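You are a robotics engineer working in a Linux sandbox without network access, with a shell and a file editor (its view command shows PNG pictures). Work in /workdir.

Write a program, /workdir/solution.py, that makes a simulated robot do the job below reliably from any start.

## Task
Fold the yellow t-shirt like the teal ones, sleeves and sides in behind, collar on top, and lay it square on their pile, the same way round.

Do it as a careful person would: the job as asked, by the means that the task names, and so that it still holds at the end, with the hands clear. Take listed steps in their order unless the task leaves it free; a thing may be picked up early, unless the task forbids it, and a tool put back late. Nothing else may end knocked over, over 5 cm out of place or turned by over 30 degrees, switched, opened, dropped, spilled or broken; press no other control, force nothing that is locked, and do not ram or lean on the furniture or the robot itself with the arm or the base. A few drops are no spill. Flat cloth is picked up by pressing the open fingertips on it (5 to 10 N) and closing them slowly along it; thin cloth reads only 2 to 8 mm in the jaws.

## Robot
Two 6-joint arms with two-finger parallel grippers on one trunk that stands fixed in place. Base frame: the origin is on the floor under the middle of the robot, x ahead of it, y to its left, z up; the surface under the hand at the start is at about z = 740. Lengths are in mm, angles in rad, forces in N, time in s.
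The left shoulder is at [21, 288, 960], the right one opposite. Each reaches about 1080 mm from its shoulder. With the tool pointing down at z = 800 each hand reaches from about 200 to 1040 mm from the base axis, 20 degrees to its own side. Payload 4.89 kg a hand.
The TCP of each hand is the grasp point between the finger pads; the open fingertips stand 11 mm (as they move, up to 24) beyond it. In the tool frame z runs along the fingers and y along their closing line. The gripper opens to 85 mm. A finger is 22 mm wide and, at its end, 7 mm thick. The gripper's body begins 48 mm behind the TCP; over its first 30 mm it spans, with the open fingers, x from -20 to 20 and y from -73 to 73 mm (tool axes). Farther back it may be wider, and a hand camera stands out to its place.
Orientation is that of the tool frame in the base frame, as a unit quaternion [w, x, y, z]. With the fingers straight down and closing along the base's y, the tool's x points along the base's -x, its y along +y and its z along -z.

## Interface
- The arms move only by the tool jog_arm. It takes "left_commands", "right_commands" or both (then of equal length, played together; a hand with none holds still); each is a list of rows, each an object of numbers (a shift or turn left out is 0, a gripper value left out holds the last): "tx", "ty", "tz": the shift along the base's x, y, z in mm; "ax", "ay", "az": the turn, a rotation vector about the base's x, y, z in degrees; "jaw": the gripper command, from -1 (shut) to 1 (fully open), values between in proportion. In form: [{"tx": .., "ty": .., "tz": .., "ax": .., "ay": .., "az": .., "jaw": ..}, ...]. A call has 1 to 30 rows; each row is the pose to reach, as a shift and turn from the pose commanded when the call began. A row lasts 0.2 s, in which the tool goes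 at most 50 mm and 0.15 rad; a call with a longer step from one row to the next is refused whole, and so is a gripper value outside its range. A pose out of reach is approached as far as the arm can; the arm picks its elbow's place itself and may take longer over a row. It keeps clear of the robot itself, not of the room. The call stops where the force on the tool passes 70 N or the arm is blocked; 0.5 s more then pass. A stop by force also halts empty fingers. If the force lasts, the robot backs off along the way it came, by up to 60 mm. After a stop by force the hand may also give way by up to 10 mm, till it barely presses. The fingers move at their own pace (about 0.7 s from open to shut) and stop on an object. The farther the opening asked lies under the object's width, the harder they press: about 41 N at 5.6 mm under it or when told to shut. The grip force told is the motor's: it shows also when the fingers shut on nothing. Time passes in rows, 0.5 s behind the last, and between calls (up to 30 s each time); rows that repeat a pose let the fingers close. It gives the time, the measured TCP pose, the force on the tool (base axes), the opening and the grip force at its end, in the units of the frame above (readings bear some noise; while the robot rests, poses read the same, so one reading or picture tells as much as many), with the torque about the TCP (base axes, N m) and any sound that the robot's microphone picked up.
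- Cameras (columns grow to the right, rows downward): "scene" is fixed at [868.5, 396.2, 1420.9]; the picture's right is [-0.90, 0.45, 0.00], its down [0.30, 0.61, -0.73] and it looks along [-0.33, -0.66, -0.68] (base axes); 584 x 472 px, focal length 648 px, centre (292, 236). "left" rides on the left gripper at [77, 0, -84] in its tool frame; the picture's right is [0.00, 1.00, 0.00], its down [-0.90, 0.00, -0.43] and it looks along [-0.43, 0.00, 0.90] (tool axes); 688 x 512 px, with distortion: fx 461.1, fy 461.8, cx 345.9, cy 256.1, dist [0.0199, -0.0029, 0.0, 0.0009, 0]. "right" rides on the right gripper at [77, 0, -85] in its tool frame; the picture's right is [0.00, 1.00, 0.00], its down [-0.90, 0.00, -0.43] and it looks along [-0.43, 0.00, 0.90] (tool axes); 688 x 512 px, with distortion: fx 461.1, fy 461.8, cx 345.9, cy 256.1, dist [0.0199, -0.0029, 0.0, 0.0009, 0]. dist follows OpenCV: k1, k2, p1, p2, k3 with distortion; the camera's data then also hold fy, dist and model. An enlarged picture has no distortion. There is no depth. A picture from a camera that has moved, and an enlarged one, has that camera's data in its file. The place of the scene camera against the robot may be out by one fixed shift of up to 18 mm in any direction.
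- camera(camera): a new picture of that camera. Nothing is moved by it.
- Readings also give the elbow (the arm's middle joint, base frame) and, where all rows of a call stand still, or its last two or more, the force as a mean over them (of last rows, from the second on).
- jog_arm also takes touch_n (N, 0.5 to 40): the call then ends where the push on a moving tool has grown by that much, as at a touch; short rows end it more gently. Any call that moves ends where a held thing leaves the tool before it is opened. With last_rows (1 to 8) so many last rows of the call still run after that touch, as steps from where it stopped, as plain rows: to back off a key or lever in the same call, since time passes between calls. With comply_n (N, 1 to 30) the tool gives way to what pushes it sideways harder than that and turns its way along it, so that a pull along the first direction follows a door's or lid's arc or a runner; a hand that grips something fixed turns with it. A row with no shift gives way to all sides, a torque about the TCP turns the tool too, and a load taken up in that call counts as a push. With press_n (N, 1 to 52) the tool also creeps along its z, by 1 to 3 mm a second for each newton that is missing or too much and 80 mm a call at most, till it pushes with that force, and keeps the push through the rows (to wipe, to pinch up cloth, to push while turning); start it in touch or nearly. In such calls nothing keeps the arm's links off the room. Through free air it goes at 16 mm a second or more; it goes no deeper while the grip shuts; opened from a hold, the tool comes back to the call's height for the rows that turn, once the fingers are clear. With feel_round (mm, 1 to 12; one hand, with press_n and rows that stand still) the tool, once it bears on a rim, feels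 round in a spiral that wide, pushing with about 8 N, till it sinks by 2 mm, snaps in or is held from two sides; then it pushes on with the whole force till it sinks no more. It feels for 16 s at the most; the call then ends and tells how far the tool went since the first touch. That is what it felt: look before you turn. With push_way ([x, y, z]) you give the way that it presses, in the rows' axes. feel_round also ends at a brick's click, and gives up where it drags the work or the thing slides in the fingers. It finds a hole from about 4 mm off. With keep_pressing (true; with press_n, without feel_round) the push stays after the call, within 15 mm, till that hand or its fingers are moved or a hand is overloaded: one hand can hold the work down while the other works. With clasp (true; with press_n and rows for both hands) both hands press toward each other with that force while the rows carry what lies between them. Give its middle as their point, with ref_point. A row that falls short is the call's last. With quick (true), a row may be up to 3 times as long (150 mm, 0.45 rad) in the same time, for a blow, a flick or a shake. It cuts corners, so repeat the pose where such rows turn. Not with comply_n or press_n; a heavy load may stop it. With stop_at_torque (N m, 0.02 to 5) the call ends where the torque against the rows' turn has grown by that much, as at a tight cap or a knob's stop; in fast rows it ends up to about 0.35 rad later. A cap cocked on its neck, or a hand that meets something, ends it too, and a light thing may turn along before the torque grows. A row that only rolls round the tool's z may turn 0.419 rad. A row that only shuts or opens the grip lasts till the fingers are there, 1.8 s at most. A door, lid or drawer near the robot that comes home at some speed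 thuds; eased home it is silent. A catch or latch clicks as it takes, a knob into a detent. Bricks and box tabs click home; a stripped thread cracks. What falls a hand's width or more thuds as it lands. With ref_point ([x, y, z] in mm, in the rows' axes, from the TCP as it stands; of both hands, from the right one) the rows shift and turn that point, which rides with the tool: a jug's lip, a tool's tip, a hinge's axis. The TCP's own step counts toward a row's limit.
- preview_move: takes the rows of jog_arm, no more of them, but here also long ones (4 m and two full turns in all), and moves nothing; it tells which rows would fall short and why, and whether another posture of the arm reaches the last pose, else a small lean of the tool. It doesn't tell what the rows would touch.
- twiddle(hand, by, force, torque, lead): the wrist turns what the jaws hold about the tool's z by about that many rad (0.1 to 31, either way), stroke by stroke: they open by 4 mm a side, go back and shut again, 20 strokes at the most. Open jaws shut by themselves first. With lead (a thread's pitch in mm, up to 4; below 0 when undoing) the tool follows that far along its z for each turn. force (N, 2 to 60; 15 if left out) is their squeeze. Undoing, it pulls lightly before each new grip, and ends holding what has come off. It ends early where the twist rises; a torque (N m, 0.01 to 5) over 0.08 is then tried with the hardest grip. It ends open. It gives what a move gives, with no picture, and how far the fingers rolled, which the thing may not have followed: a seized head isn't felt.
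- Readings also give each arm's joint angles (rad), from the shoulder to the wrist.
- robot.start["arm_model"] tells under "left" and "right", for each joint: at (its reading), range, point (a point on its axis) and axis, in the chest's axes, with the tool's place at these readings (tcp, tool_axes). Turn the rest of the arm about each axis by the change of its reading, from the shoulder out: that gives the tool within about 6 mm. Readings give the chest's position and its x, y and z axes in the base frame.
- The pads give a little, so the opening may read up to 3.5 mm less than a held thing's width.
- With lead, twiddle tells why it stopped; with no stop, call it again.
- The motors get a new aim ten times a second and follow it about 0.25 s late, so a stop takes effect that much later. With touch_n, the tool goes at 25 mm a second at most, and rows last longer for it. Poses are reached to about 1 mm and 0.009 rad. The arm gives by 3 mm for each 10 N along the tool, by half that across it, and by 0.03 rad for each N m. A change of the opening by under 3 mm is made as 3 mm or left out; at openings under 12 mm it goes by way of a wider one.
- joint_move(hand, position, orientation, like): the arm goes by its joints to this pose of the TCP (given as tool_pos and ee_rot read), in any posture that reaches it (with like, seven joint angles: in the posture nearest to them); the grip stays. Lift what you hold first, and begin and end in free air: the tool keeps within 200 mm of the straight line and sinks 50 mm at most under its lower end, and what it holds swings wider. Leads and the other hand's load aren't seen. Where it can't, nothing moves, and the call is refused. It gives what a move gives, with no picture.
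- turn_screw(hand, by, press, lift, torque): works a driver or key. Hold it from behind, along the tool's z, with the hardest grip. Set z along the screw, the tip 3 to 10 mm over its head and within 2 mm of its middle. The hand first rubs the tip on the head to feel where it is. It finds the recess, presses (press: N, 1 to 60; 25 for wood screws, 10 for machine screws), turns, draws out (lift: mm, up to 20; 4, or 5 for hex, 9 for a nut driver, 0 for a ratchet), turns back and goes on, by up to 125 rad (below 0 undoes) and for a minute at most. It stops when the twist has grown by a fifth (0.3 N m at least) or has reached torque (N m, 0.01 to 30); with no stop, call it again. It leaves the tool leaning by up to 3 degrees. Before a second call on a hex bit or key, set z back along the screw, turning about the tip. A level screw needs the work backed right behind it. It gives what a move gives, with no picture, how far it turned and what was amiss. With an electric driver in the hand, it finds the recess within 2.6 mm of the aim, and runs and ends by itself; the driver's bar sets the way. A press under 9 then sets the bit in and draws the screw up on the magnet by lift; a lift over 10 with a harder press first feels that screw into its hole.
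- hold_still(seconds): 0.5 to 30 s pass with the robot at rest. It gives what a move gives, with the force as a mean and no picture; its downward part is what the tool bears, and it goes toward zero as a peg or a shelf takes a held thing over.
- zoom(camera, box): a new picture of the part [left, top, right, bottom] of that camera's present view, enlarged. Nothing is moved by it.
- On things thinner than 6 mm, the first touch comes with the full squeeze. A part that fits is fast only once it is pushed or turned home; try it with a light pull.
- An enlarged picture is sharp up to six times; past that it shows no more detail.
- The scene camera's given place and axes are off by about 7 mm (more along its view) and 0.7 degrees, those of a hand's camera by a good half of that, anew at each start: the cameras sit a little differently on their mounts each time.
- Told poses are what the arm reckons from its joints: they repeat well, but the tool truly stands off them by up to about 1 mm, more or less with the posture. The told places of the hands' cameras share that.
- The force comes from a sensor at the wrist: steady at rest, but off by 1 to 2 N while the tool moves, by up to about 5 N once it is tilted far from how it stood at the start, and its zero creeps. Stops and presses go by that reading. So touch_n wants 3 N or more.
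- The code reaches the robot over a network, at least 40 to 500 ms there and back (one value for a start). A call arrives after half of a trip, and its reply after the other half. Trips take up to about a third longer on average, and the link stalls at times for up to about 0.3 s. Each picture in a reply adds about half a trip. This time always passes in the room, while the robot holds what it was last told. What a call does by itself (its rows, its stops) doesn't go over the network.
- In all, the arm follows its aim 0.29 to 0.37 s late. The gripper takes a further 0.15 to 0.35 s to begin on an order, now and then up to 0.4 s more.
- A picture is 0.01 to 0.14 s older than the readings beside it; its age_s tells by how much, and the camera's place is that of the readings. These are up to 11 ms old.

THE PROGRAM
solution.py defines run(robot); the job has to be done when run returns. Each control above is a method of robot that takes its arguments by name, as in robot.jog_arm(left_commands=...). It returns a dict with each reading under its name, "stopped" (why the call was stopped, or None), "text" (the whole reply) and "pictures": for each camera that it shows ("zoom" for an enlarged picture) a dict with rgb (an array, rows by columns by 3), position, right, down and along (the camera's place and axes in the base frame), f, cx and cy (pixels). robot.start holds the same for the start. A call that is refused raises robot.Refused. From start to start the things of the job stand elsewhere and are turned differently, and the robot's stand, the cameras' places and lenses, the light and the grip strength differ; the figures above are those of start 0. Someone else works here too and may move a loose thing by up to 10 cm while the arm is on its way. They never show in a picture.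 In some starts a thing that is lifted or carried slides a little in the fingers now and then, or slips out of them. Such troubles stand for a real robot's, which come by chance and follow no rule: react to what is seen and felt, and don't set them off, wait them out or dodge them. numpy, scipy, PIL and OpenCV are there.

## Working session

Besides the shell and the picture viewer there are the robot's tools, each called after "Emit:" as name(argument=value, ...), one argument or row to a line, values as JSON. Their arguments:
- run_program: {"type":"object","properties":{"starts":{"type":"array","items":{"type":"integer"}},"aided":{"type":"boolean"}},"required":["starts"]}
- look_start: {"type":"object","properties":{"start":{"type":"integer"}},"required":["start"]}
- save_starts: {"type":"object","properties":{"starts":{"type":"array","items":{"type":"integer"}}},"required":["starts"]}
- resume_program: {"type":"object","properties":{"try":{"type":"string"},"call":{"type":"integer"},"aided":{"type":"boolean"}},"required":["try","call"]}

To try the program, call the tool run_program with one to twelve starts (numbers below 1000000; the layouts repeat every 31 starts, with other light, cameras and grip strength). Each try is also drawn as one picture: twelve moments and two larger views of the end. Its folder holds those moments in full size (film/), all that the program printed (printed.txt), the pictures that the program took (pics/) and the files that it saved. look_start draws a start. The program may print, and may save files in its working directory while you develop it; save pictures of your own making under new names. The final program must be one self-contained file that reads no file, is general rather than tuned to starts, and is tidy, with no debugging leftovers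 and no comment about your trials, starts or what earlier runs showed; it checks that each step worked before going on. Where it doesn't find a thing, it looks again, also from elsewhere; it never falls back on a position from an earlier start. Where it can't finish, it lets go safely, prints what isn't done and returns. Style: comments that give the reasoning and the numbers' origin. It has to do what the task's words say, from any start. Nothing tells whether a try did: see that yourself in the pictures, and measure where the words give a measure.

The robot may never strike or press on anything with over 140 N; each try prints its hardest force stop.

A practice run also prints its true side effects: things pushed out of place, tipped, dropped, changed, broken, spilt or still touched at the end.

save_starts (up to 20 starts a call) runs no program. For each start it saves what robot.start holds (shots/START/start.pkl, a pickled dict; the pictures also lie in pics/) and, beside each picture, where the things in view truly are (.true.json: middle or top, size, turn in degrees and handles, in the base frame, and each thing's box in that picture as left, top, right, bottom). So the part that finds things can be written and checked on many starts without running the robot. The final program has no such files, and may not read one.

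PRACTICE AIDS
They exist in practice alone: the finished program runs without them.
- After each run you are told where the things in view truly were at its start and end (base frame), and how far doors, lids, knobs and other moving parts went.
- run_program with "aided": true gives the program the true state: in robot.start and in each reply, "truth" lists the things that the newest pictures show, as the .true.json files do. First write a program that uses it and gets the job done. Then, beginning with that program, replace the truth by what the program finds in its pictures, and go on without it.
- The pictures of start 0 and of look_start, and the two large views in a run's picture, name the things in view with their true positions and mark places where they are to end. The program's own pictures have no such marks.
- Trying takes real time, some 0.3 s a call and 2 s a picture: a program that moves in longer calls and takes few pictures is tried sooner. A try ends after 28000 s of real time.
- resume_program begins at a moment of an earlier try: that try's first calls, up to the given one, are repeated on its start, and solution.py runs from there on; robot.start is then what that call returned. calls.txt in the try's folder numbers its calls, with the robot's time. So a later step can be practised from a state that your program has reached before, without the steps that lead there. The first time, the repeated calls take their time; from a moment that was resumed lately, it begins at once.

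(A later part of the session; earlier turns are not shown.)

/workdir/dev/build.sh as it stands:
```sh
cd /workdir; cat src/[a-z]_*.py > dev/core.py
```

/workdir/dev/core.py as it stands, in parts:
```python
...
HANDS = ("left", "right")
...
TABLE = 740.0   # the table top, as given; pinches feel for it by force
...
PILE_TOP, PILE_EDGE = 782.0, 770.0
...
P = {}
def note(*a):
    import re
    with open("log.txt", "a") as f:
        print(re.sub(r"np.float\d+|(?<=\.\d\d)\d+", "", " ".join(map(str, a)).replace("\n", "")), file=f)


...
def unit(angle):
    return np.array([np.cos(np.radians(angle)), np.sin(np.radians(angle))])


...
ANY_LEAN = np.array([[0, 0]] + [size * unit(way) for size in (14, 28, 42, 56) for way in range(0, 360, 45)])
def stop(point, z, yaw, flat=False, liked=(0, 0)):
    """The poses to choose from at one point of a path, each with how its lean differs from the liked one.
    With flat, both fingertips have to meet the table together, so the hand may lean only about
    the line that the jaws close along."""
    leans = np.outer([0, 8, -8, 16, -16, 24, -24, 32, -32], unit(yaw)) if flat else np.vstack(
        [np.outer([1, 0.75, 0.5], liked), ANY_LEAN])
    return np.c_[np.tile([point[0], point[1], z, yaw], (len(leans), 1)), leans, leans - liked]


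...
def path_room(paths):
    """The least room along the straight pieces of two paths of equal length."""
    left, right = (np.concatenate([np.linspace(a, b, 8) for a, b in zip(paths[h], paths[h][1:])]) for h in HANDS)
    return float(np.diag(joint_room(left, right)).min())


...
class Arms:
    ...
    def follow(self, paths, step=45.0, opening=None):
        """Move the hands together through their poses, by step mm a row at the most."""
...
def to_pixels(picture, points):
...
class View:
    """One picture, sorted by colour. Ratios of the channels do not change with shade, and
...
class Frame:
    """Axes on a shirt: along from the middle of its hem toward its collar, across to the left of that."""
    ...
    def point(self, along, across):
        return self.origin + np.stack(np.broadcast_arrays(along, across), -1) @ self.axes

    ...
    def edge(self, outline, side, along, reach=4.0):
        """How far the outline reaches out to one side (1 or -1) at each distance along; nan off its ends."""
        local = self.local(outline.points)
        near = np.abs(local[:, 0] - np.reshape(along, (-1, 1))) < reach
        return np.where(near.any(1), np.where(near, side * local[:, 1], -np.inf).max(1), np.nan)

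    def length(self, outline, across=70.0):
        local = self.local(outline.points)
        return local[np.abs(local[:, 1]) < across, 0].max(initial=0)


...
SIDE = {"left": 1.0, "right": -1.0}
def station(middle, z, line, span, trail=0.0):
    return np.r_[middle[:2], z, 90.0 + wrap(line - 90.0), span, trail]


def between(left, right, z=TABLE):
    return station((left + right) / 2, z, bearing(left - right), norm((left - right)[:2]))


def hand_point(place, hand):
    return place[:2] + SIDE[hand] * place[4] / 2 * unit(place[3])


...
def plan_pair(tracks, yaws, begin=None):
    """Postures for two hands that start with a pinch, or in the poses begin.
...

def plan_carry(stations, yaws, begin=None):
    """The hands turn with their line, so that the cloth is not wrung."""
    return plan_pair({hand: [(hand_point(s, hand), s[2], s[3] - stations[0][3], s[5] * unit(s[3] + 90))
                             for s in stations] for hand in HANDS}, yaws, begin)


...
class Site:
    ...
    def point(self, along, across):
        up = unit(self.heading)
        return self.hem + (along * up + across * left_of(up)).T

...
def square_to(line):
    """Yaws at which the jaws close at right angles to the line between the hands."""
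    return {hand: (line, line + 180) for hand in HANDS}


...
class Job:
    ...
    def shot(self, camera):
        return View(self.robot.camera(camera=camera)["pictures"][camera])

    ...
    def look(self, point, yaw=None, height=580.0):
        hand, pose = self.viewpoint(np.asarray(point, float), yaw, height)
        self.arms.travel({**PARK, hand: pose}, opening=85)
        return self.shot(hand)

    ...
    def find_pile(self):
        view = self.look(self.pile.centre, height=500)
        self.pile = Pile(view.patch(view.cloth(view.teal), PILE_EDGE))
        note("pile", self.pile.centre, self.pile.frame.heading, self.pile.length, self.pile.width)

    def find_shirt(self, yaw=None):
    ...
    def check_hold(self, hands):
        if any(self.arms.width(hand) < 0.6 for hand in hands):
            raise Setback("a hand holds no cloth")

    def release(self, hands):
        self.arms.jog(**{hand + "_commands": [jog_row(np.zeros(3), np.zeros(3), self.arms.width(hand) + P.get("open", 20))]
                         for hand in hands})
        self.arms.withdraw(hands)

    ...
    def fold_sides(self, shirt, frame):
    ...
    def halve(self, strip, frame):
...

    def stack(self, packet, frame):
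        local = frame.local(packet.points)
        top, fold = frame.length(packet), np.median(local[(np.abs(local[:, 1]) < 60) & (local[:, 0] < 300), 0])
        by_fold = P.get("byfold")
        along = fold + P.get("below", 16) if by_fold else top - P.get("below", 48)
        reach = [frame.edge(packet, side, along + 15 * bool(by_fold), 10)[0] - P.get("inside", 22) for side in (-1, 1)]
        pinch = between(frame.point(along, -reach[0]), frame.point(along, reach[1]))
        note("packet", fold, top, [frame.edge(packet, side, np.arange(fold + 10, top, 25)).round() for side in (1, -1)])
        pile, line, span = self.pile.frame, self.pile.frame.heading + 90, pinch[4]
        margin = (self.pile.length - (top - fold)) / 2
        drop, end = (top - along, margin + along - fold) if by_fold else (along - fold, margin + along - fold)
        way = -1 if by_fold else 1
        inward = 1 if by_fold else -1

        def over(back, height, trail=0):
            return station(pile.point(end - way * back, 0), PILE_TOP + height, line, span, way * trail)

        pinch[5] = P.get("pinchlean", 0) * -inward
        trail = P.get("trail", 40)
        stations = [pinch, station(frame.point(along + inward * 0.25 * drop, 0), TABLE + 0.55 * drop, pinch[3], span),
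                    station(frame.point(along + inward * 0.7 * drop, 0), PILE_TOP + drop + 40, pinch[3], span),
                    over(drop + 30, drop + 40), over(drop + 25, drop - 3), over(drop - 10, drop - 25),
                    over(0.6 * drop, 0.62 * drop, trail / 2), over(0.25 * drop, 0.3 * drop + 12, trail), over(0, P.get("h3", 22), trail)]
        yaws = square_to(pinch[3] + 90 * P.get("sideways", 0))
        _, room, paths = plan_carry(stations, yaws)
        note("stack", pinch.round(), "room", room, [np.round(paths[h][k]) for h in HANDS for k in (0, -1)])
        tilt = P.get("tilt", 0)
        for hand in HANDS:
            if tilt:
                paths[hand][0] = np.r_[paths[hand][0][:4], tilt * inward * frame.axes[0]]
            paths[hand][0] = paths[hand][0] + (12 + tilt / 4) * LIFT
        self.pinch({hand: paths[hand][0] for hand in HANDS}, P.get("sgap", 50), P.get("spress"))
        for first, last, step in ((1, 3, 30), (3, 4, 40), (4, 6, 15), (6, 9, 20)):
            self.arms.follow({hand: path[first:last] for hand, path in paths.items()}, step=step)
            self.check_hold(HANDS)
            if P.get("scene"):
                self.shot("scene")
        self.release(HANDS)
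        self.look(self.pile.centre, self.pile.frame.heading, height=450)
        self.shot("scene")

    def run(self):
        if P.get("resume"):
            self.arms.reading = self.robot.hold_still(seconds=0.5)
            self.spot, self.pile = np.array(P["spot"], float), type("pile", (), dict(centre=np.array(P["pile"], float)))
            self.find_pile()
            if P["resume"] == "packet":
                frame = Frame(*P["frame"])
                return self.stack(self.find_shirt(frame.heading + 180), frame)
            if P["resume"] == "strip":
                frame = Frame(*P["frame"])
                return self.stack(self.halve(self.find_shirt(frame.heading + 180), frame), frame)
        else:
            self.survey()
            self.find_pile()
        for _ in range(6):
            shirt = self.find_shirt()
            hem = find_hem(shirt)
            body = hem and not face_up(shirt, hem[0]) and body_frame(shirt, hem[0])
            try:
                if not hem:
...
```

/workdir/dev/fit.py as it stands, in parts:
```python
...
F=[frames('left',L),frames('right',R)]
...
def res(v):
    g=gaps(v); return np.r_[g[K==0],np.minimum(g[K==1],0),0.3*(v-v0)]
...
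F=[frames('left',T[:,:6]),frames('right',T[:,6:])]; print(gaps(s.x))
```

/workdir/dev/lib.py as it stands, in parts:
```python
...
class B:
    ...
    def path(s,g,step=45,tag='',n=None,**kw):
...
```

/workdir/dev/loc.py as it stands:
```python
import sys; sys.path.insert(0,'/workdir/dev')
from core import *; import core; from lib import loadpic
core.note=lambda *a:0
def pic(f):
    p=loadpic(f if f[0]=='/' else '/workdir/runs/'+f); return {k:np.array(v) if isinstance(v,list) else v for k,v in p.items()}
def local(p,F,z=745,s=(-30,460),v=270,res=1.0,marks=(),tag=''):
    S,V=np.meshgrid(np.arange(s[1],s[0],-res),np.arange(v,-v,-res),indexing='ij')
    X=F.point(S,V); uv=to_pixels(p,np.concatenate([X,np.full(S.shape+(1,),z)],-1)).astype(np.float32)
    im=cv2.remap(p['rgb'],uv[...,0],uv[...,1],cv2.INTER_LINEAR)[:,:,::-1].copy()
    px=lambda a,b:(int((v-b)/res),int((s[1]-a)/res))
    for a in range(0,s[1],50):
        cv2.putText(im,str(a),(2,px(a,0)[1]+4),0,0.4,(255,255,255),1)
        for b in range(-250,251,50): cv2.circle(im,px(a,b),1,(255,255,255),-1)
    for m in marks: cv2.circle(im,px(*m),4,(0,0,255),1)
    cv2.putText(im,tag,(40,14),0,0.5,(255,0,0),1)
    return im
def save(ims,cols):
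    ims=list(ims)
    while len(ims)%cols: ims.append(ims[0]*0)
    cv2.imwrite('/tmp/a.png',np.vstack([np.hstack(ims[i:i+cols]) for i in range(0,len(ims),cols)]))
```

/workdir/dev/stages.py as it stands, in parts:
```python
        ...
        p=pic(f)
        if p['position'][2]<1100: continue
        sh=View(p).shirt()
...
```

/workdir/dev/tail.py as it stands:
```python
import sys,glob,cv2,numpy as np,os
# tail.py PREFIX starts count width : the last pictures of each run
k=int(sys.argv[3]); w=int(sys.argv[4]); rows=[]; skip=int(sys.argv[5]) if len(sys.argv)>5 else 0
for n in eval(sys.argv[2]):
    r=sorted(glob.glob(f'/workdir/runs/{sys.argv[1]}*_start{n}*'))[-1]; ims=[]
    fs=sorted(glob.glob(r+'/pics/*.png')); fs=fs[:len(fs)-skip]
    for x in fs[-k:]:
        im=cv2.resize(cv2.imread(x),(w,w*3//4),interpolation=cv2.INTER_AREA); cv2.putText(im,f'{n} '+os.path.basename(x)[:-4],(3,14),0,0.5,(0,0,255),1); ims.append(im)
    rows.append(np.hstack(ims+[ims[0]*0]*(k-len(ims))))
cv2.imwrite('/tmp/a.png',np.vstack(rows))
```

View /tmp/a.png

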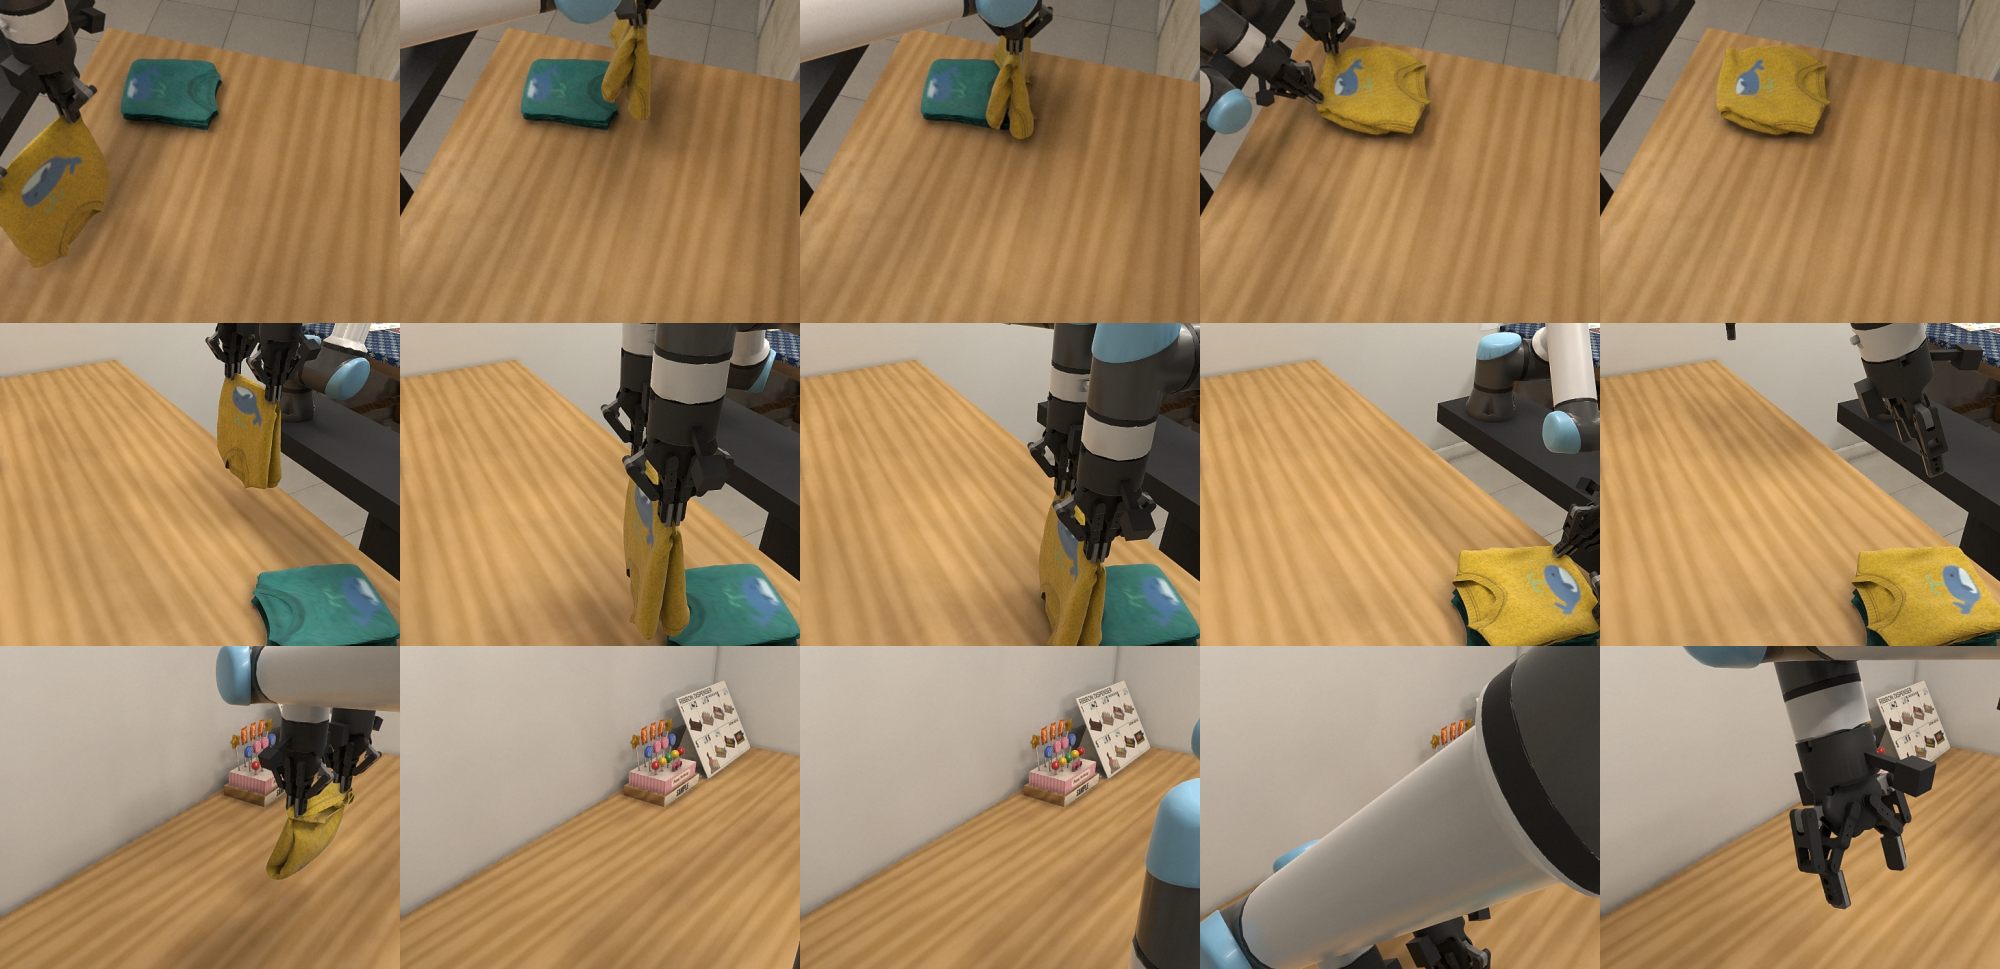

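```bash
cd /workdir; ls runs | tr '\n' ' '; for r in runs/014_start9 runs/015_start* runs/013_start*; do echo "== $r $(head -1 $r/log.txt | cut -c1-150)"; grep -v "jog\|hem?" $r/log.txt | cut -c1-60 | tail -4; done; cat runs/016_start11/calls.txt | tail -32 | cut -c1-110; grep "^frame\|^pile\|^shirt" runs/016_start11/log.txt
```

```text
002_start1 004_start0 005_start0 006_start31 006_start62 006_start93 007_start124 007_start155 007_start186 007_start31 007_start62 007_start93 008_start0 008_start31 009_start0 009_start1 009_start10 009_start11 009_start2 009_start3 009_start4 009_start5 009_start6 009_start7 009_start8 009_start9 010_start12 010_start13 010_start14 010_start15 010_start16 010_start17 010_start18 010_start19 010_start20 010_start21 011_start22 011_start23 011_start24 011_start25 011_start26 011_start27 011_start28 011_start29 011_start30 012_start0 012_start1 012_start16 012_start2 012_start3 012_start4 012_start7 012_start8 013_start0 013_start1 013_start16 013_start17 013_start2 013_start3 013_start4 013_start7 013_start8 013_start9 014_start9 015_start0 015_start1 015_start2 015_start3 016_start11 016_start14 016_start25 016_start27 016_start30 016_start35 016_start38 016_start4 016_start42 016_start58 016_start66 016_start7 == runs/014_start9    jog 60.7 l [282 -65 987   0   0   0] F[0.6, 0.2, -0.1] w3.2 r [758 -75 979   0   0   0] F[-0.7, -0.1, -0.3] w3.2  left hand out of reach, approache
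== runs/015_start0    jog 4.4 l [ 490  600 1030   20    0    0] F[0.0, -0.1, 0.5] w0.0 r [ 490 -600 1030  -20    0    0] F[-0.2, -0.1, -0.2] w0.0 
== runs/015_start1    jog 4.3 l [ 490  600 1030   20    0    0] F[0.6, 0.2, -0.1] w0.0 r [ 490 -600 1030  -20    0    0] F[-0.8, -0.1, -0.1] w0.0 
== runs/015_start2    jog 4.7 l [ 490  600 1030   20    0    0] F[0.0, -0.2, 0.0] w0.0 r [ 490 -600 1030  -20    0    0] F[0.2, -0.1, 0.0] w0.0 
== runs/015_start3    jog 3.7 l [ 490  600 1030   20    0    0] F[0.2, -0.7, -0.4] w0.0 r [ 490 -600 1030  -20    0    0] F[0.4, -0.3, 0.1] w0.0 
== runs/013_start0 {'scene': 1, 'hover': 1, 'perp': 1}
open [787.05   3.35] [ 868.07  -189.80] room 17.98 to [580. 
stretch 210.15 454.02
lay room 7.70 [array([ 369., -325.,  818.,   -0.,   -0.,   -
SETBACK a hand fell short of its path
== runs/013_start1 {'scene': 1, 'hover': 1, 'perp': 1, 'radius': 26, 'hemfirst': 1}
lay room 4.71 [array([ 290., -359.,  818.,  -10.,  -10.,  -1
shirt [ 539. -281.] 97677 False
spread [ 556. -149.  740.   -7.  263.    0.] face up True ro
SETBACK a hand holds no cloth
== runs/013_start16 {'scene': 1, 'hover': 1, 'radius': 24, 'hgap': 20, 'press': 10, 'sleeve': (255, 300), 'trail': 45}
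body [316. 316. 314. 313. 314. 314. 315. 316. 317. 317. 318.
spread [ 838. -145.  740.   93.  265.    0.] face up False r
stretch 265.74 295.95
lay room 35.34 [array([822.,  -8., 818.,  90.,  -0.,   0.]),
== runs/013_start17 {'scene': 1, 'hover': 1, 'perp': 1, 'radius': 22, 'hgap': 24, 'rise': 0.4, 'sideways': 1, 'inside': 10}
shirt [ 635. -200.] 59564 True
edges [53. 57. 64. 69. 73. 78. 84. 86. 91. 94. 94. 95. 93. 8
pile [418.68 205.60] 2.04 216.20 177.64
stack [ 471. -223.  740.  101.  143.    0.] top 389.28 hem 1
== runs/013_start2 {'scene': 1, 'hover': 1, 'radius': 24, 'lean': 0, 'allow': 30, 'sideways': 1}
open [689.86 -31.71] [ 822.14 -208.93] room 15.26 to [ 560. 
stretch 222.41 521.26
lay room 10.78 [array([ 266., -378.,  818.,  -10.,  -28.,   
SETBACK a hand fell short of its path
== runs/013_start3 {'scene': 1, 'hover': 1, 'press': 10, 'rows': (1, 1, 0.6, 0.6, 0.6, 0.3, 0.3, 0), 'hemfirst': 1, 'trail': 45}
open [719.66   5.34] [ 831.54 -173.82] room 17.92 to [ 580. 
stretch 212.38 510.31
lay room 21.45 [array([ 292., -359.,  818.,  -10.,  -10.,  -
SETBACK a move was stopped: stopped in row 6 (right hand): t
== runs/013_start4 {'scene': 1, 'hover': 1, 'hgap': 50, 'across': 1, 'allow': 45, 'below': 22, 'trail': 30}
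edges [37. 42. 48. 54. 60. 68. 73. 83. 87. 89. 95. 95. 96. 9
pile [390.65   244.58] -9.47 220.83 182.40
stack [ 426. -164.  740.   90.  167.    0.] top 421.07 hem 1
SETBACK a pinch took too little cloth
== runs/013_start7 {'scene': 1, 'hover': 1, 'perp': 1, 'hgap': 45, 'press': 10, 'gap': 20, 'sgap': 20}
edges [ 74.  78.  84.  90.  92.  99. 103. 105. 108. 109. 111
pile [472.21 264.65] 9.93 215.25 177.59
stack [ 412. -152.  740.   91.  192.    0.] top 420.26 hem 1
SETBACK a pinch took too little cloth
== runs/013_start8 {'scene': 1, 'hover': 1, 'radius': 24, 'press': 10, 'sideways': 1, 'inside': 10, 'lean0': 1, 'pinchlean': 32, 'trail': 45, 'hemfirst': 1}
open [599.22 -22.10] [ 761.22 -169.84] room 17.24 to [ 540. 
stretch 219.51 514.74
lay room 1.44 [array([ 249., -398.,  818.,  -10.,  -20.,  -2
SETBACK a hand fell short of its path
== runs/013_start9 {'scene': 1, 'hover': 1, 'perp': 1, 'press': 10, 'sleeve': (255, 300), 'hemfirst': 1, 'lean': 0, 'hlean': 0, 'allow': 30, 'below': 22}
open [732.84  52.16] [ 802.94 -145.89] room 7.08 to [520. -4
stretch 210.12 508.13
lay room -0.46 [array([ 282., -345.,  818.,    0.,  -10.,  -
SETBACK a hand fell short of its path
80 182.6 s camera
81 182.8 s camera
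82 184.0 s jog_arm
83 187.7 s jog_arm
84 190.6 s jog_arm
85 190.7 s camera
86 190.9 s camera
87 193.9 s jog_arm
88 194.0 s camera
89 194.2 s camera
90 195.8 s jog_arm
91 197.0 s jog_arm
92 201.7 s jog_arm
93 201.8 s camera
94 207.7 s jog_arm
95 207.8 s camera
96 208.0 s camera
97 209.2 s jog_arm
98 217.1 s jog_arm
99 220.2 s jog_arm
100 220.3 s camera
101 224.0 s jog_arm
102 224.1 s camera
103 226.9 s jog_arm
104 227.0 s camera
105 230.6 s jog_arm
106 230.7 s camera
107 232.3 s jog_arm
108 233.4 s jog_arm
109 238.2 s jog_arm
110 238.2 s camera
111 238.5 s camera
pile [481.57 185.42 ] -20.16 217.94 179.41
shirt [758. -30.] 28776 True
shirt [ 557. -175.] 98042 False
shirt [ 559. -174.] 136507 False
frame [ 767.17 -171.61] 179.75
shirt [ 566. -138.] 107927 True
shirt [ 567. -167.] 78026 True
shirt [ 457. -166.] 39293 True
```

```bash
cd /workdir; tail -12 runs/013_start17/log.txt | cut -c1-200; python dev/tail.py 013 "[17]" 5 400; cp /tmp/a.png /tmp/b.png; grep -c . runs/013_start17/calls.txt
```

```text
pile [418.68 205.60] 2.04 216.20 177.64
stack [ 471. -223.  740.  101.  143.    0.] top 389.28 hem 154.08 room 15.44 [array([ 457., -153.,  740.,   11.,    0.,    0.]), array([496., 280., 802.,   2.,  -0.,  -0.]), array([ 484., -293.,  740.
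   jog 221.6 l [ 457 -153  785   11    0    0] F[0.0, 0.1, 0.1] w30.0 r [ 485 -293  786   11    0    0] F[-0.9, 0.1, -0.4] w30.0 
   jog 223.1 l [ 457 -153  747   11    0    0] F[-0.2, 0.3, -0.2] w30.0 r [ 484 -293  746   11    0    0] F[-0.5, -0.4, -0.2] w30.0 
   jog 234.3 l [ 458 -155  742   11    0   -1] F[-0.2, -3.0, 7.0] w3.0 r [ 484 -292  742   11    0    1] F[-1.1, 2.9, 6.7] w6.1 
   jog 239.9 l [ 466  281 1165    2    0    0] F[0.0, -1.5, -0.6] w3.0 r [ 471  134 1167    2    0    0] F[-0.1, 1.6, -1.1] w2.3 
   jog 241.4 l [ 467  280 1143    2    0    0] F[-0.2, -1.0, -0.2] w3.0 r [ 473  136 1142    2    0    0] F[-0.1, 1.0, -0.8] w2.3 
   jog 244.9 l [288 272 980   2   0   0] F[-0.1, -1.0, -0.4] w3.0 r [293 130 981   2   0   0] F[-0.2, 0.4, -0.2] w2.3 
   jog 249.1 l [496 279 802   2   0   0] F[-0.9, -0.9, 0.5] w3.0 r [501 137 802   2   0   0] F[-1.3, 0.5, 0.8] w2.3 
   jog 250.6 l [497 280 802   2   0   0] F[-0.6, 0.7, -0.4] w30.4 r [501 137 802   2   0   0] F[-0.4, -0.5, 0.2] w30.4 
   jog 251.7 l [496 281 872   2   0   0] F[-0.3, 0.8, -0.6] w30.4 r [502 137 872   2   0   0] F[-0.3, -0.2, -0.8] w30.4 
   jog 257.2 l [ 458  182 1061  -31  -19   12] F[0.4, 1.1, -0.7] w85.1 r [ 490 -600 1030  -20    0    0] F[-0.6, -0.9, -0.4] w85.1 
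111
```

View /workdir/runs/013_start17/film.png

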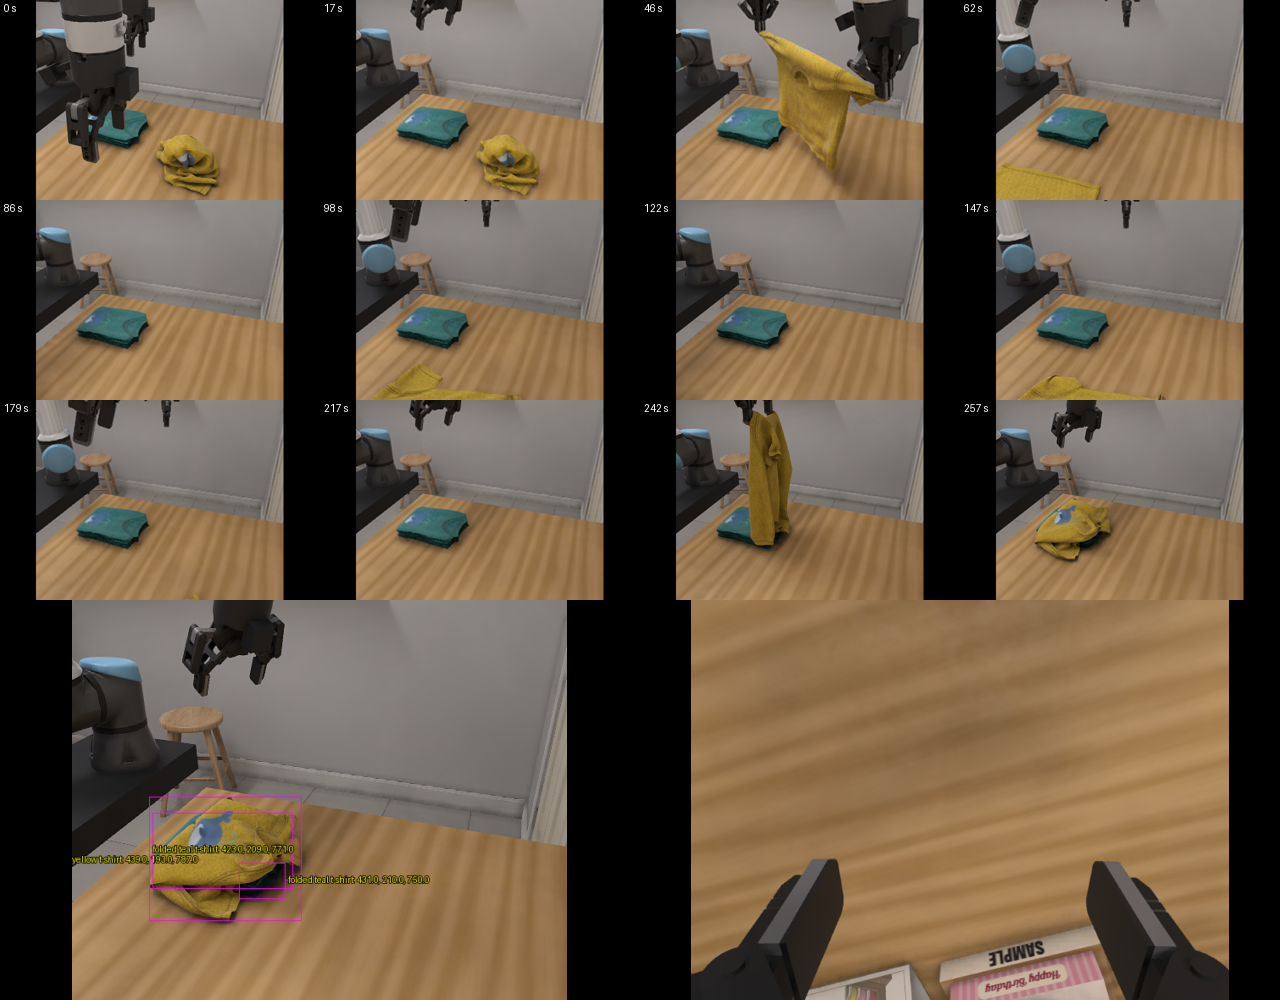

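```bash
cd /workdir; python - <<'E'
import re
s=open('src/b_arms.py').read()
s=s.replace('''    leans = np.outer([0, 8, -8, 16, -16, 24, -24, 32, -32], unit(yaw)) if flat else np.vstack(
        [np.outer([1, 0.75, 0.5], liked), ANY_LEAN])
''','''    if flat:
        leans = liked + np.outer([0, 8, -8, 16, -16, 24, -24, 32, -32], unit(yaw))
    else:
        leans = np.vstack([np.outer([1, 0.75, 0.5], liked), ANY_LEAN])
''')
open('src/b_arms.py','w').write(s)
s=open('src/d_plan.py').read()
s=s.replace('''def plan_carry(stations, yaws, begin=None):
    """The hands turn with their line, so that the cloth is not wrung."""
    return plan_pair({hand: [(hand_point(s, hand), s[2], s[3] - stations[0][3], s[5] * unit(s[3] + 90))
                             for s in stations] for hand in HANDS}, yaws, begin)
''','''def plan_carry(stations, yaws, begin=None, splay=0.0):
    """The hands turn with their line, so that the cloth is not wrung. With splay, their fingers lean together."""
    return plan_pair({hand: [(hand_point(s, hand), s[2], s[3] - stations[0][3],
                              s[5] * unit(s[3] + 90) - SIDE[hand] * splay * unit(s[3])) for s in stations]
                      for hand in HANDS}, yaws, begin)
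''')
open('src/d_plan.py','w').write(s)
s=open('src/e_job.py').read()
a=s.index('    def stack(self'); b=s.index('    def run(self)')
s=s[:a]+'''    def stack(self, packet, frame):
        local = frame.local(packet.points)
        top, fold = frame.length(packet), np.median(local[(np.abs(local[:, 1]) < 60) & (local[:, 0] < 300), 0])
        along = fold + P.get("below", 22)
        reach = [frame.edge(packet, side, fold + 30, 10)[0] - P.get("inside", 50) for side in (-1, 1)]
        pinch = between(frame.point(along, -reach[0]), frame.point(along, reach[1]))
        note("packet", fold, top, [frame.edge(packet, side, np.arange(fold + 10, top, 25)).round() for side in (1, -1)])
        pile, line, span = self.pile.frame, self.pile.frame.heading + 90, pinch[4]
        margin = (self.pile.length - (top - fold)) / 2
        drop, end = top - along, margin + along - fold + P.get("shift", 0)

        def over(back, height, trail=0):
            return station(pile.point(end + back, 0), PILE_TOP + height, line, span, -trail)

        tilt, trail = P.get("tilt", 20), P.get("trail", 30)
        pinch[2], pinch[5] = TABLE + 12 + tilt / 4, tilt
        stations = [pinch, station(frame.point(along + 0.25 * drop, 0), TABLE + 0.55 * drop, pinch[3], span),
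                    station(frame.point(along + 0.7 * drop, 0), PILE_TOP + drop + 40, pinch[3], span),
                    over(drop + 30, drop + 40), over(drop + 25, drop - 3), over(drop - 10, drop - 25),
                    over(0.6 * drop, 0.62 * drop, trail / 2), over(0.25 * drop, 0.3 * drop + 12, trail), over(0, P.get("h3", 22), trail)]
        _, room, paths = plan_carry(stations, square_to(pinch[3]), splay=P.get("splay", 14))
        note("stack", pinch.round(), "room", room, path_room(paths), [np.round(paths[h]).tolist() for h in HANDS])
        self.pinch({hand: paths[hand][0] for hand in HANDS}, P.get("sgap", 50), P.get("spress"))
        if P.get("hover"):
            [self.shot(hand) for hand in HANDS]
        for first, last, step in P.get("legs", ((1, 3, 30), (3, 4, 40), (4, 6, 15), (6, 9, 20))):
            self.arms.follow({hand: path[first:last] for hand, path in paths.items()}, step=step)
            self.check_hold(HANDS)
            if P.get("scene"):
                self.shot("scene")
        self.release(HANDS)
        result = self.look(self.pile.centre, self.pile.frame.heading, height=450).shirt(PILE_TOP + 5)
        local = pile.local(result.points)
        note("RESULT", local[:, 0].min(), local[:, 0].max(), [pile.edge(result, side, np.arange(15, 210, 20)).round() for side in (1, -1)])
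        self.shot("scene")

'''+s[b:]
s=s.replace('''            self.find_pile()
            if P["resume"] == "packet":
                frame = Frame(*P["frame"])
                return self.stack(self.find_shirt(frame.heading + 180), frame)
            if P["resume"] == "strip":
                frame = Frame(*P["frame"])
                return self.stack(self.halve(self.find_shirt(frame.heading + 180), frame), frame)
''','''            self.pile.centre, self.pile.length = np.array(P["pile"][:2]), 217.0
            self.pile.frame = Frame(self.pile.centre - 108.5 * unit(P["pile"][2]), P["pile"][2])
            frame, shirt = Frame(*P["frame"]), View(list(self.robot.start["pictures"].values())[0]).shirt()
            self.spot = shirt.centre
            if P["resume"] == "flat":
                shirt = self.fold_sides(shirt, frame)
            if P["resume"] in ("flat", "strip"):
                shirt = self.halve(shirt, frame)
            return self.stack(shirt, frame)
''').replace('''self.spot, self.pile = np.array(P["spot"], float), type("pile", (), dict(centre=np.array(P["pile"], float)))''','''self.pile = type("pile", (), {})''')
open('src/e_job.py','w').write(s)
E
cat > dev/mk.sh <<'E'
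# mk.sh 'VARIANTS dict' : dev solution with parameters per start (int key) or per run prefix (str key)
cd /workdir; sh dev/build.sh; cp dev/core.py solution.py
cat >> solution.py <<X


def run(robot):
    import os, re, traceback
    prefix, n = re.search(r'(\d+)_start(\d+)', os.getcwd()).groups()
    V = $1
    P.update(V.get('all', {})); P.update(V.get(int(n), {})); P.update(V.get(prefix, {}))
    note(P)
    try:
        Job(robot).run()
    except Exception:
        note(traceback.format_exc().replace('\n', ' | '))
X
E
for n in 7 11 4 58 35; do echo $n; grep "^frame\|^pile" runs/016_start$n/log.txt; ls runs/016_start$n/pics/*t.png | tail -22 | xargs -n1 basename | tr '\n' ' '; echo; done; sed -n 40,95p runs/016_start11/calls.txt | tr '\n' ';'
sh dev/mk.sh "{'all':dict(scene=1,resume='packet'), 11:dict(pile=(481.57,185.42,-20.16),frame=([767.17,-171.61],179.75)), '017':dict(hover=1), '018':dict(inside=62,splay=18,sgap=60,below=27,spress=10,tilt=0), '019':dict(inside=22,splay=0,sgap=50,legs=((1,9,48),))}"
```

```text
7
pile [472.32 264.68] 9.82 215.64 177.66
frame [ 737.41 -236.03] 160.32
066_left.png 067_right.png 070_left.png 071_right.png 076_right.png 078_left.png 079_right.png 085_left.png 086_right.png 088_left.png 089_right.png 094_right.png 096_left.png 097_right.png 102_left.png 103_right.png 105_left.png 106_right.png 111_right.png 113_left.png 114_right.png 129_left.png 
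11
pile [481.57 185.42 ] -20.16 217.94 179.41
frame [ 767.17 -171.61] 179.75
068_left.png 069_right.png 071_left.png 072_right.png 077_right.png 081_left.png 082_right.png 087_left.png 088_right.png 090_left.png 091_right.png 097_right.png 099_left.png 100_right.png 105_left.png 106_right.png 108_left.png 109_right.png 114_right.png 116_left.png 117_right.png 132_left.png 
4
pile [390.77 244.85] -9.54 221.15 182.20
frame [ 789.22 -207.01] 168.08
068_left.png 069_right.png 071_left.png 072_right.png 077_right.png 080_left.png 081_right.png 086_left.png 087_right.png 089_left.png 090_right.png 095_right.png 097_left.png 098_right.png 103_left.png 104_right.png 106_left.png 107_right.png 112_right.png 114_left.png 115_right.png 130_left.png 
58
pile [371.61 342.64 ] 5.88 216.41 178.60
frame [ 751.06 -158.29] 168.58
062_right.png 067_left.png 068_right.png 070_left.png 071_right.png 076_right.png 079_left.png 080_right.png 085_left.png 086_right.png 088_left.png 089_right.png 094_right.png 096_left.png 097_right.png 102_left.png 103_right.png 105_left.png 106_right.png 111_right.png 113_left.png 114_right.png 
35
pile [387.98 243.51] -9.10 219.64 181.34
frame [ 768.03 -163.67] 179.63
066_left.png 067_right.png 069_left.png 070_right.png 075_right.png 078_left.png 079_right.png 084_left.png 085_right.png 087_left.png 088_right.png 093_right.png 095_left.png 096_right.png 101_left.png 102_right.png 104_left.png 105_right.png 110_right.png 112_left.png 113_right.png 128_left.png 
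40 100.2 s jog_arm;41 100.3 s camera;42 104.7 s jog_arm;43 106.0 s jog_arm;44 107.1 s jog_arm;45 113.1 s jog_arm;46 113.2 s camera;47 120.9 s jog_arm;48 121.0 s camera;49 121.2 s camera;50 122.4 s jog_arm;51 129.9 s jog_arm;52 131.8 s jog_arm;53 131.9 s camera;54 132.1 s camera;55 134.7 s jog_arm;56 134.8 s camera;57 135.0 s camera;58 136.4 s jog_arm;59 137.6 s jog_arm;60 142.3 s jog_arm;61 142.4 s camera;62 151.6 s jog_arm;63 152.4 s jog_arm;64 152.5 s camera;65 152.8 s camera;66 154.0 s jog_arm;67 161.1 s jog_arm;68 163.0 s jog_arm;69 163.1 s camera;70 163.3 s camera;71 165.7 s jog_arm;72 165.8 s camera;73 166.0 s camera;74 167.5 s jog_arm;75 168.6 s jog_arm;76 175.3 s jog_arm;77 176.2 s jog_arm;78 176.3 s camera;79 182.5 s jog_arm;80 182.6 s camera;81 182.8 s camera;82 184.0 s jog_arm;83 187.7 s jog_arm;84 190.6 s jog_arm;85 190.7 s camera;86 190.9 s camera;87 193.9 s jog_arm;88 194.0 s camera;89 194.2 s camera;90 195.8 s jog_arm;91 197.0 s jog_arm;92 201.7 s jog_arm;93 201.8 s camera;94 207.7 s jog_arm;95 207.8 s camera;
```

Emit:
resume_program(
  try="016_start11",
  call=93,
  aided=true,
)

```text
start 11: the program ran to its end; ended at 239 s after 21 calls; force stops 0; side effects: none; picture: runs/017_start11/film.png
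truly, at the start (base frame, mm): yellow t-shirt middle [760.0, -36.0, 772.0], its own corners (two of the hem, then the upper outer ends) [[839.0, -36.0, 741.0], [766.0, -40.0, 741.0], [715.0, 65.0, 741.0], [810.0, -116.0, 741.0]], the middle of its top edge [677.0, -9.0, 745.0], 21% lying open; folded teal t-shirt middle [483.0, 187.0, 771.0], turned -111.0 degrees; folded teal t-shirt middle [488.0, 188.0, 750.0], turned -112.0 degrees
truly, at the end (base frame, mm): yellow t-shirt middle [476.0, 185.0, 797.0], its own corners (two of the hem, then the upper outer ends) [[580.0, 203.0, 783.0], [534.0, 111.0, 789.0], [515.0, 167.0, 804.0], [538.0, 164.0, 802.0]], the middle of its top edge [578.0, 135.0, 783.0], 29% lying open; folded teal t-shirt middle [483.0, 187.0, 771.0], turned -111.0 degrees; folded teal t-shirt middle [488.0, 188.0, 750.0], turned -112.0 degrees
```

```bash
cd /workdir; ls runs | tail -2; cat runs/017*/log.txt | cut -c1-700
```

```text
016_start7
017_start11
{'scene': 1, 'resume': 'packet', 'pile': (481.57, 185.42, -20.16), 'frame': ([767.17, -171.61], 179.75), 'hover': 1}
packet 205.88 425.52 [array([91., 91., 90., 91., 91., 89., 92., 84., 79.]), array([ 99.,  97.,  98.,  99.,  99., 100., 100.,  91.,  83.])]
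stack [ 539. -167.  757.   90.   89.   20.] room 18.52 18.52 [[[540.0, -122.0, 757.0, -90.0, -20.0, -14.0], [490.0, -126.0, 849.0, -90.0, -0.0, -14.0], [401.0, -125.0, 1020.0, -90.0, -0.0, -14.0], [628.0, 179.0, 1020.0, -110.0, -5.0, -13.0], [624.0, 181.0, 977.0, -110.0, -5.0, -13.0], [591.0, 193.0, 955.0, -110.0, -5.0, -13.0], [526.0, 217.0, 905.0, -110.0, 9.0, -18.0], [461.0, 241.0, 853.0, -110.0, 20.0, -20.0], [415.0, 258.0, 804.0, -110.0, 12.0, -12.0]], [[539.0, -211.0, 757.0, 90.0, -20.0, 14.0], [490.0, -215.0, 849.0, 90.0, 0.0, 14.0], [401.0, -215.0, 1020.0, 90.0, 0.0, 14.0], [597.0, 95.0, 1020.0, 70.0, 5.0, 13.0], [593.0, 97.0, 977.0, 70.0, 5.0, 13.0], [560.0, 109.0, 955.0, 70.0, 5.0,
   jog 209.3 l [ 539 -122  802  -90  -20  -14] F[0.2, -0.6, 1.0] w50.1 r [ 539 -212  803   90  -20   14] F[0.6, 0.3, 0.6] w50.4 
   jog 210.9 l [ 540 -122  764  -90  -20  -14] F[0.1, -1.0, 0.9] w50.1 r [ 538 -211  764   90  -20   14] F[0.3, 0.8, 0.4] w50.4 
   jog 218.4 l [ 540 -122  749  -90  -20  -14] F[0.9, -1.7, 7.4] w5.3 r [ 540 -212  749   90  -19   14] F[1.9, 1.0, 7.8] w7.6 
   jog 221.9 l [ 400 -125 1017  -90    0  -14] F[0.9, -0.2, -0.3] w5.3 r [ 399 -214 1017   90    0   14] F[0.2, 0.6, -0.7] w6.4 
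   jog 225.0 l [ 629  179 1020 -110   -5  -13] F[-0.1, -1.0, 0.5] w4.8 r [ 598   95 1019   70    5   13] F[-0.1, 0.6, -1.0] w6.4 
   jog 227.1 l [ 591  193  955 -110   -5  -13] F[1.0, -0.2, -0.1] w4.8 r [560 109 955  70   5  13] F[0.6, 0.7, -0.3] w6.4 
   jog 230.8 l [ 415  258  804 -110   12  -11] F[0.2, 0.5, -0.3] w4.8 r [384 174 804  70  33   3] F[0.3, 0.6, -0.6] w5.9 
   jog 232.5 l [ 415  258  804 -110   12  -11] F[-0.6, 0.8, 0.0] w24.9 r [383 174 804  70  33   3] F[-0.3, 0.4, -0.6] w26.3 
   jog 233.6 l [ 405  266  864 -110   12  -12] F[-0.4, 0.3, 0.6] w24.9 r [360 171 864  70  33   3] F[-0.3, 0.5, -0.2] w26.0 
   jog 238.3 l [ 525  170 1060  -20  -21    7] F[-0.6, -0.9, 1.2] w85.1 r [ 489 -599 1031  -20    0    0] F[0.0, 0.2, 0.0] w84.8 
RESULT -7.17 230.01 [array([85., 88., 91., 95., 96., 97., 99., 99., 99., 96.]), array([100., 102., 104., 107., 107., 109., 114., 111., 114., 119.])]
```

Emit:
resume_program(
  try="016_start11",
  call=93,
  aided=true,
)

```text
start 11: the program ran to its end; ended at 237 s after 17 calls; force stops 0; side effects: none; picture: runs/018_start11/film.png
truly, at the start (base frame, mm): yellow t-shirt middle [760.0, -36.0, 772.0], its own corners (two of the hem, then the upper outer ends) [[839.0, -36.0, 741.0], [766.0, -40.0, 741.0], [715.0, 65.0, 741.0], [810.0, -116.0, 741.0]], the middle of its top edge [677.0, -9.0, 745.0], 21% lying open; folded teal t-shirt middle [483.0, 187.0, 771.0], turned -111.0 degrees; folded teal t-shirt middle [488.0, 188.0, 750.0], turned -112.0 degrees
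truly, at the end (base frame, mm): yellow t-shirt middle [448.0, 199.0, 798.0], its own corners (two of the hem, then the upper outer ends) [[550.0, 204.0, 783.0], [529.0, 133.0, 786.0], [468.0, 198.0, 810.0], [490.0, 186.0, 806.0]], the middle of its top edge [556.0, 167.0, 785.0], 26% lying open; folded teal t-shirt middle [483.0, 187.0, 771.0], turned -111.0 degrees; folded teal t-shirt middle [488.0, 188.0, 750.0], turned -112.0 degrees
```

Emit:
resume_program(
  try="016_start11",
  call=93,
  aided=true,
)

```text
start 11: the program ran to its end; ended at 232 s after 11 calls; force stops 0; side effects: none; picture: runs/019_start11/film.png
truly, at the start (base frame, mm): yellow t-shirt middle [760.0, -36.0, 772.0], its own corners (two of the hem, then the upper outer ends) [[839.0, -36.0, 741.0], [766.0, -40.0, 741.0], [715.0, 65.0, 741.0], [810.0, -116.0, 741.0]], the middle of its top edge [677.0, -9.0, 745.0], 21% lying open; folded teal t-shirt middle [483.0, 187.0, 771.0], turned -111.0 degrees; folded teal t-shirt middle [488.0, 188.0, 750.0], turned -112.0 degrees
truly, at the end (base frame, mm): yellow t-shirt middle [469.0, 192.0, 797.0], its own corners (two of the hem, then the upper outer ends) [[574.0, 189.0, 791.0], [542.0, 119.0, 788.0], [491.0, 191.0, 808.0], [511.0, 167.0, 805.0]], the middle of its top edge [584.0, 163.0, 783.0], 28% lying open; folded teal t-shirt middle [483.0, 187.0, 771.0], turned -111.0 degrees; folded teal t-shirt middle [488.0, 188.0, 750.0], turned -112.0 degrees
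```

```bash
cd /workdir; for r in runs/01[89]*; do grep "^{\|RESULT\|SETB\|Trace" $r/log.txt | cut -c1-300; grep jog $r/log.txt | sed -n 3,4p; done
cat > dev/res.py <<'E'
import sys,glob,re,os; sys.path.insert(0,'/workdir/dev')
from loc import *; from data import PILE
# res.py "glob ..." [cols]: the last look at the pile, rectified, with the true pile box, and the last scene picture
ims=[]
for g in sys.argv[1].split():
  for r in sorted(glob.glob(f'/workdir/runs/{g}')):
    n=int(r.split('start')[-1].split('_')[0]); x,y,a=PILE[n%31]; c=np.array([x,y]); F=Frame(c,a+90)
    fs=[f for f in sorted(glob.glob(r+'/pics/*t.png')) if pic(f)['position'][2]>1100]
    if not fs: continue
    p=pic(fs[-1]); S,V=np.meshgrid(np.arange(160,-160,-1.),np.arange(150,-150,-1.),indexing='ij')
    uv=to_pixels(p,np.concatenate([F.point(S,V),np.full(S.shape+(1,),792.)],-1)).astype(np.float32)
    im=cv2.remap(p['rgb'],uv[...,0],uv[...,1],cv2.INTER_LINEAR)[:,:,::-1].copy()
    cv2.rectangle(im,(150-94,160-114),(150+94,160+114),(255,255,255),1); cv2.putText(im,os.path.basename(r),(3,14),0,0.5,(255,0,0),1)
    ims.append(im)
    if len(sys.argv)>3:
        sc=sorted(glob.glob(r+'/pics/*scene.png'))[-1]; q=pic(sc); u=to_pixels(q,np.r_[c,780]).astype(int); big=cv2.copyMakeBorder(cv2.imread(sc),600,600,600,600,0)
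        u=np.clip(u,-400,900)+600; ims.append(cv2.resize(big[u[1]-128:u[1]+128,u[0]-120:u[0]+120],(300,320)))
save(ims,int(sys.argv[2]) if len(sys.argv)>2 else 6)
E
python dev/res.py "016_start11 017* 018* 019*" 4 1
```

```text
{'scene': 1, 'resume': 'packet', 'pile': (481.57, 185.42, -20.16), 'frame': ([767.17, -171.61], 179.75), 'inside': 62, 'splay': 18, 'sgap': 60, 'below': 27, 'spress': 10, 'tilt': 0}
RESULT -20.07 198.38 [array([ 85.,  88.,  91.,  94.,  97., 101., 104., 102.,  77., -17.]), array([98., 95., 96., 97., 98., 98., 96., 96., 85., 52.])]
   jog 215.1 l [ 535 -134  750  -90    0  -18] F[1.2, -0.2, 10.5] w8.4 r [ 534 -200  751   90    0   18] F[-1.4, 0.9, 10.4] w8.7 
   jog 218.1 l [ 398 -137 1009  -90    0  -18] F[0.5, -0.8, -0.5] w8.1 r [ 399 -203 1011   90    0   18] F[0.7, 0.7, -0.8] w8.4 
{'scene': 1, 'resume': 'packet', 'pile': (481.57, 185.42, -20.16), 'frame': ([767.17, -171.61], 179.75), 'inside': 22, 'splay': 0, 'sgap': 50, 'legs': ((1, 9, 48),)}
RESULT -5.35 225.07 [array([ 87.,  92.,  94.,  97.,  98.,  98., 100., 101., 101.,  94.]), array([102., 103.,  98.,  93.,  95.,  98.,  99.,  99.,  96.,  90.])]
   jog 218.4 l [540 -95 747 -90 -20   0] F[-0.8, -1.1, 8.9] w7.6 r [ 540 -239  749   90  -20    0] F[1.7, 0.8, 6.9] w6.4 
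   jog 224.1 l [ 424  284  801 -110   15   -5] F[0.3, 0.3, 1.0] w6.4 r [374 147 802  70  28 -10] F[0.2, 0.4, -0.1] w5.9 
```

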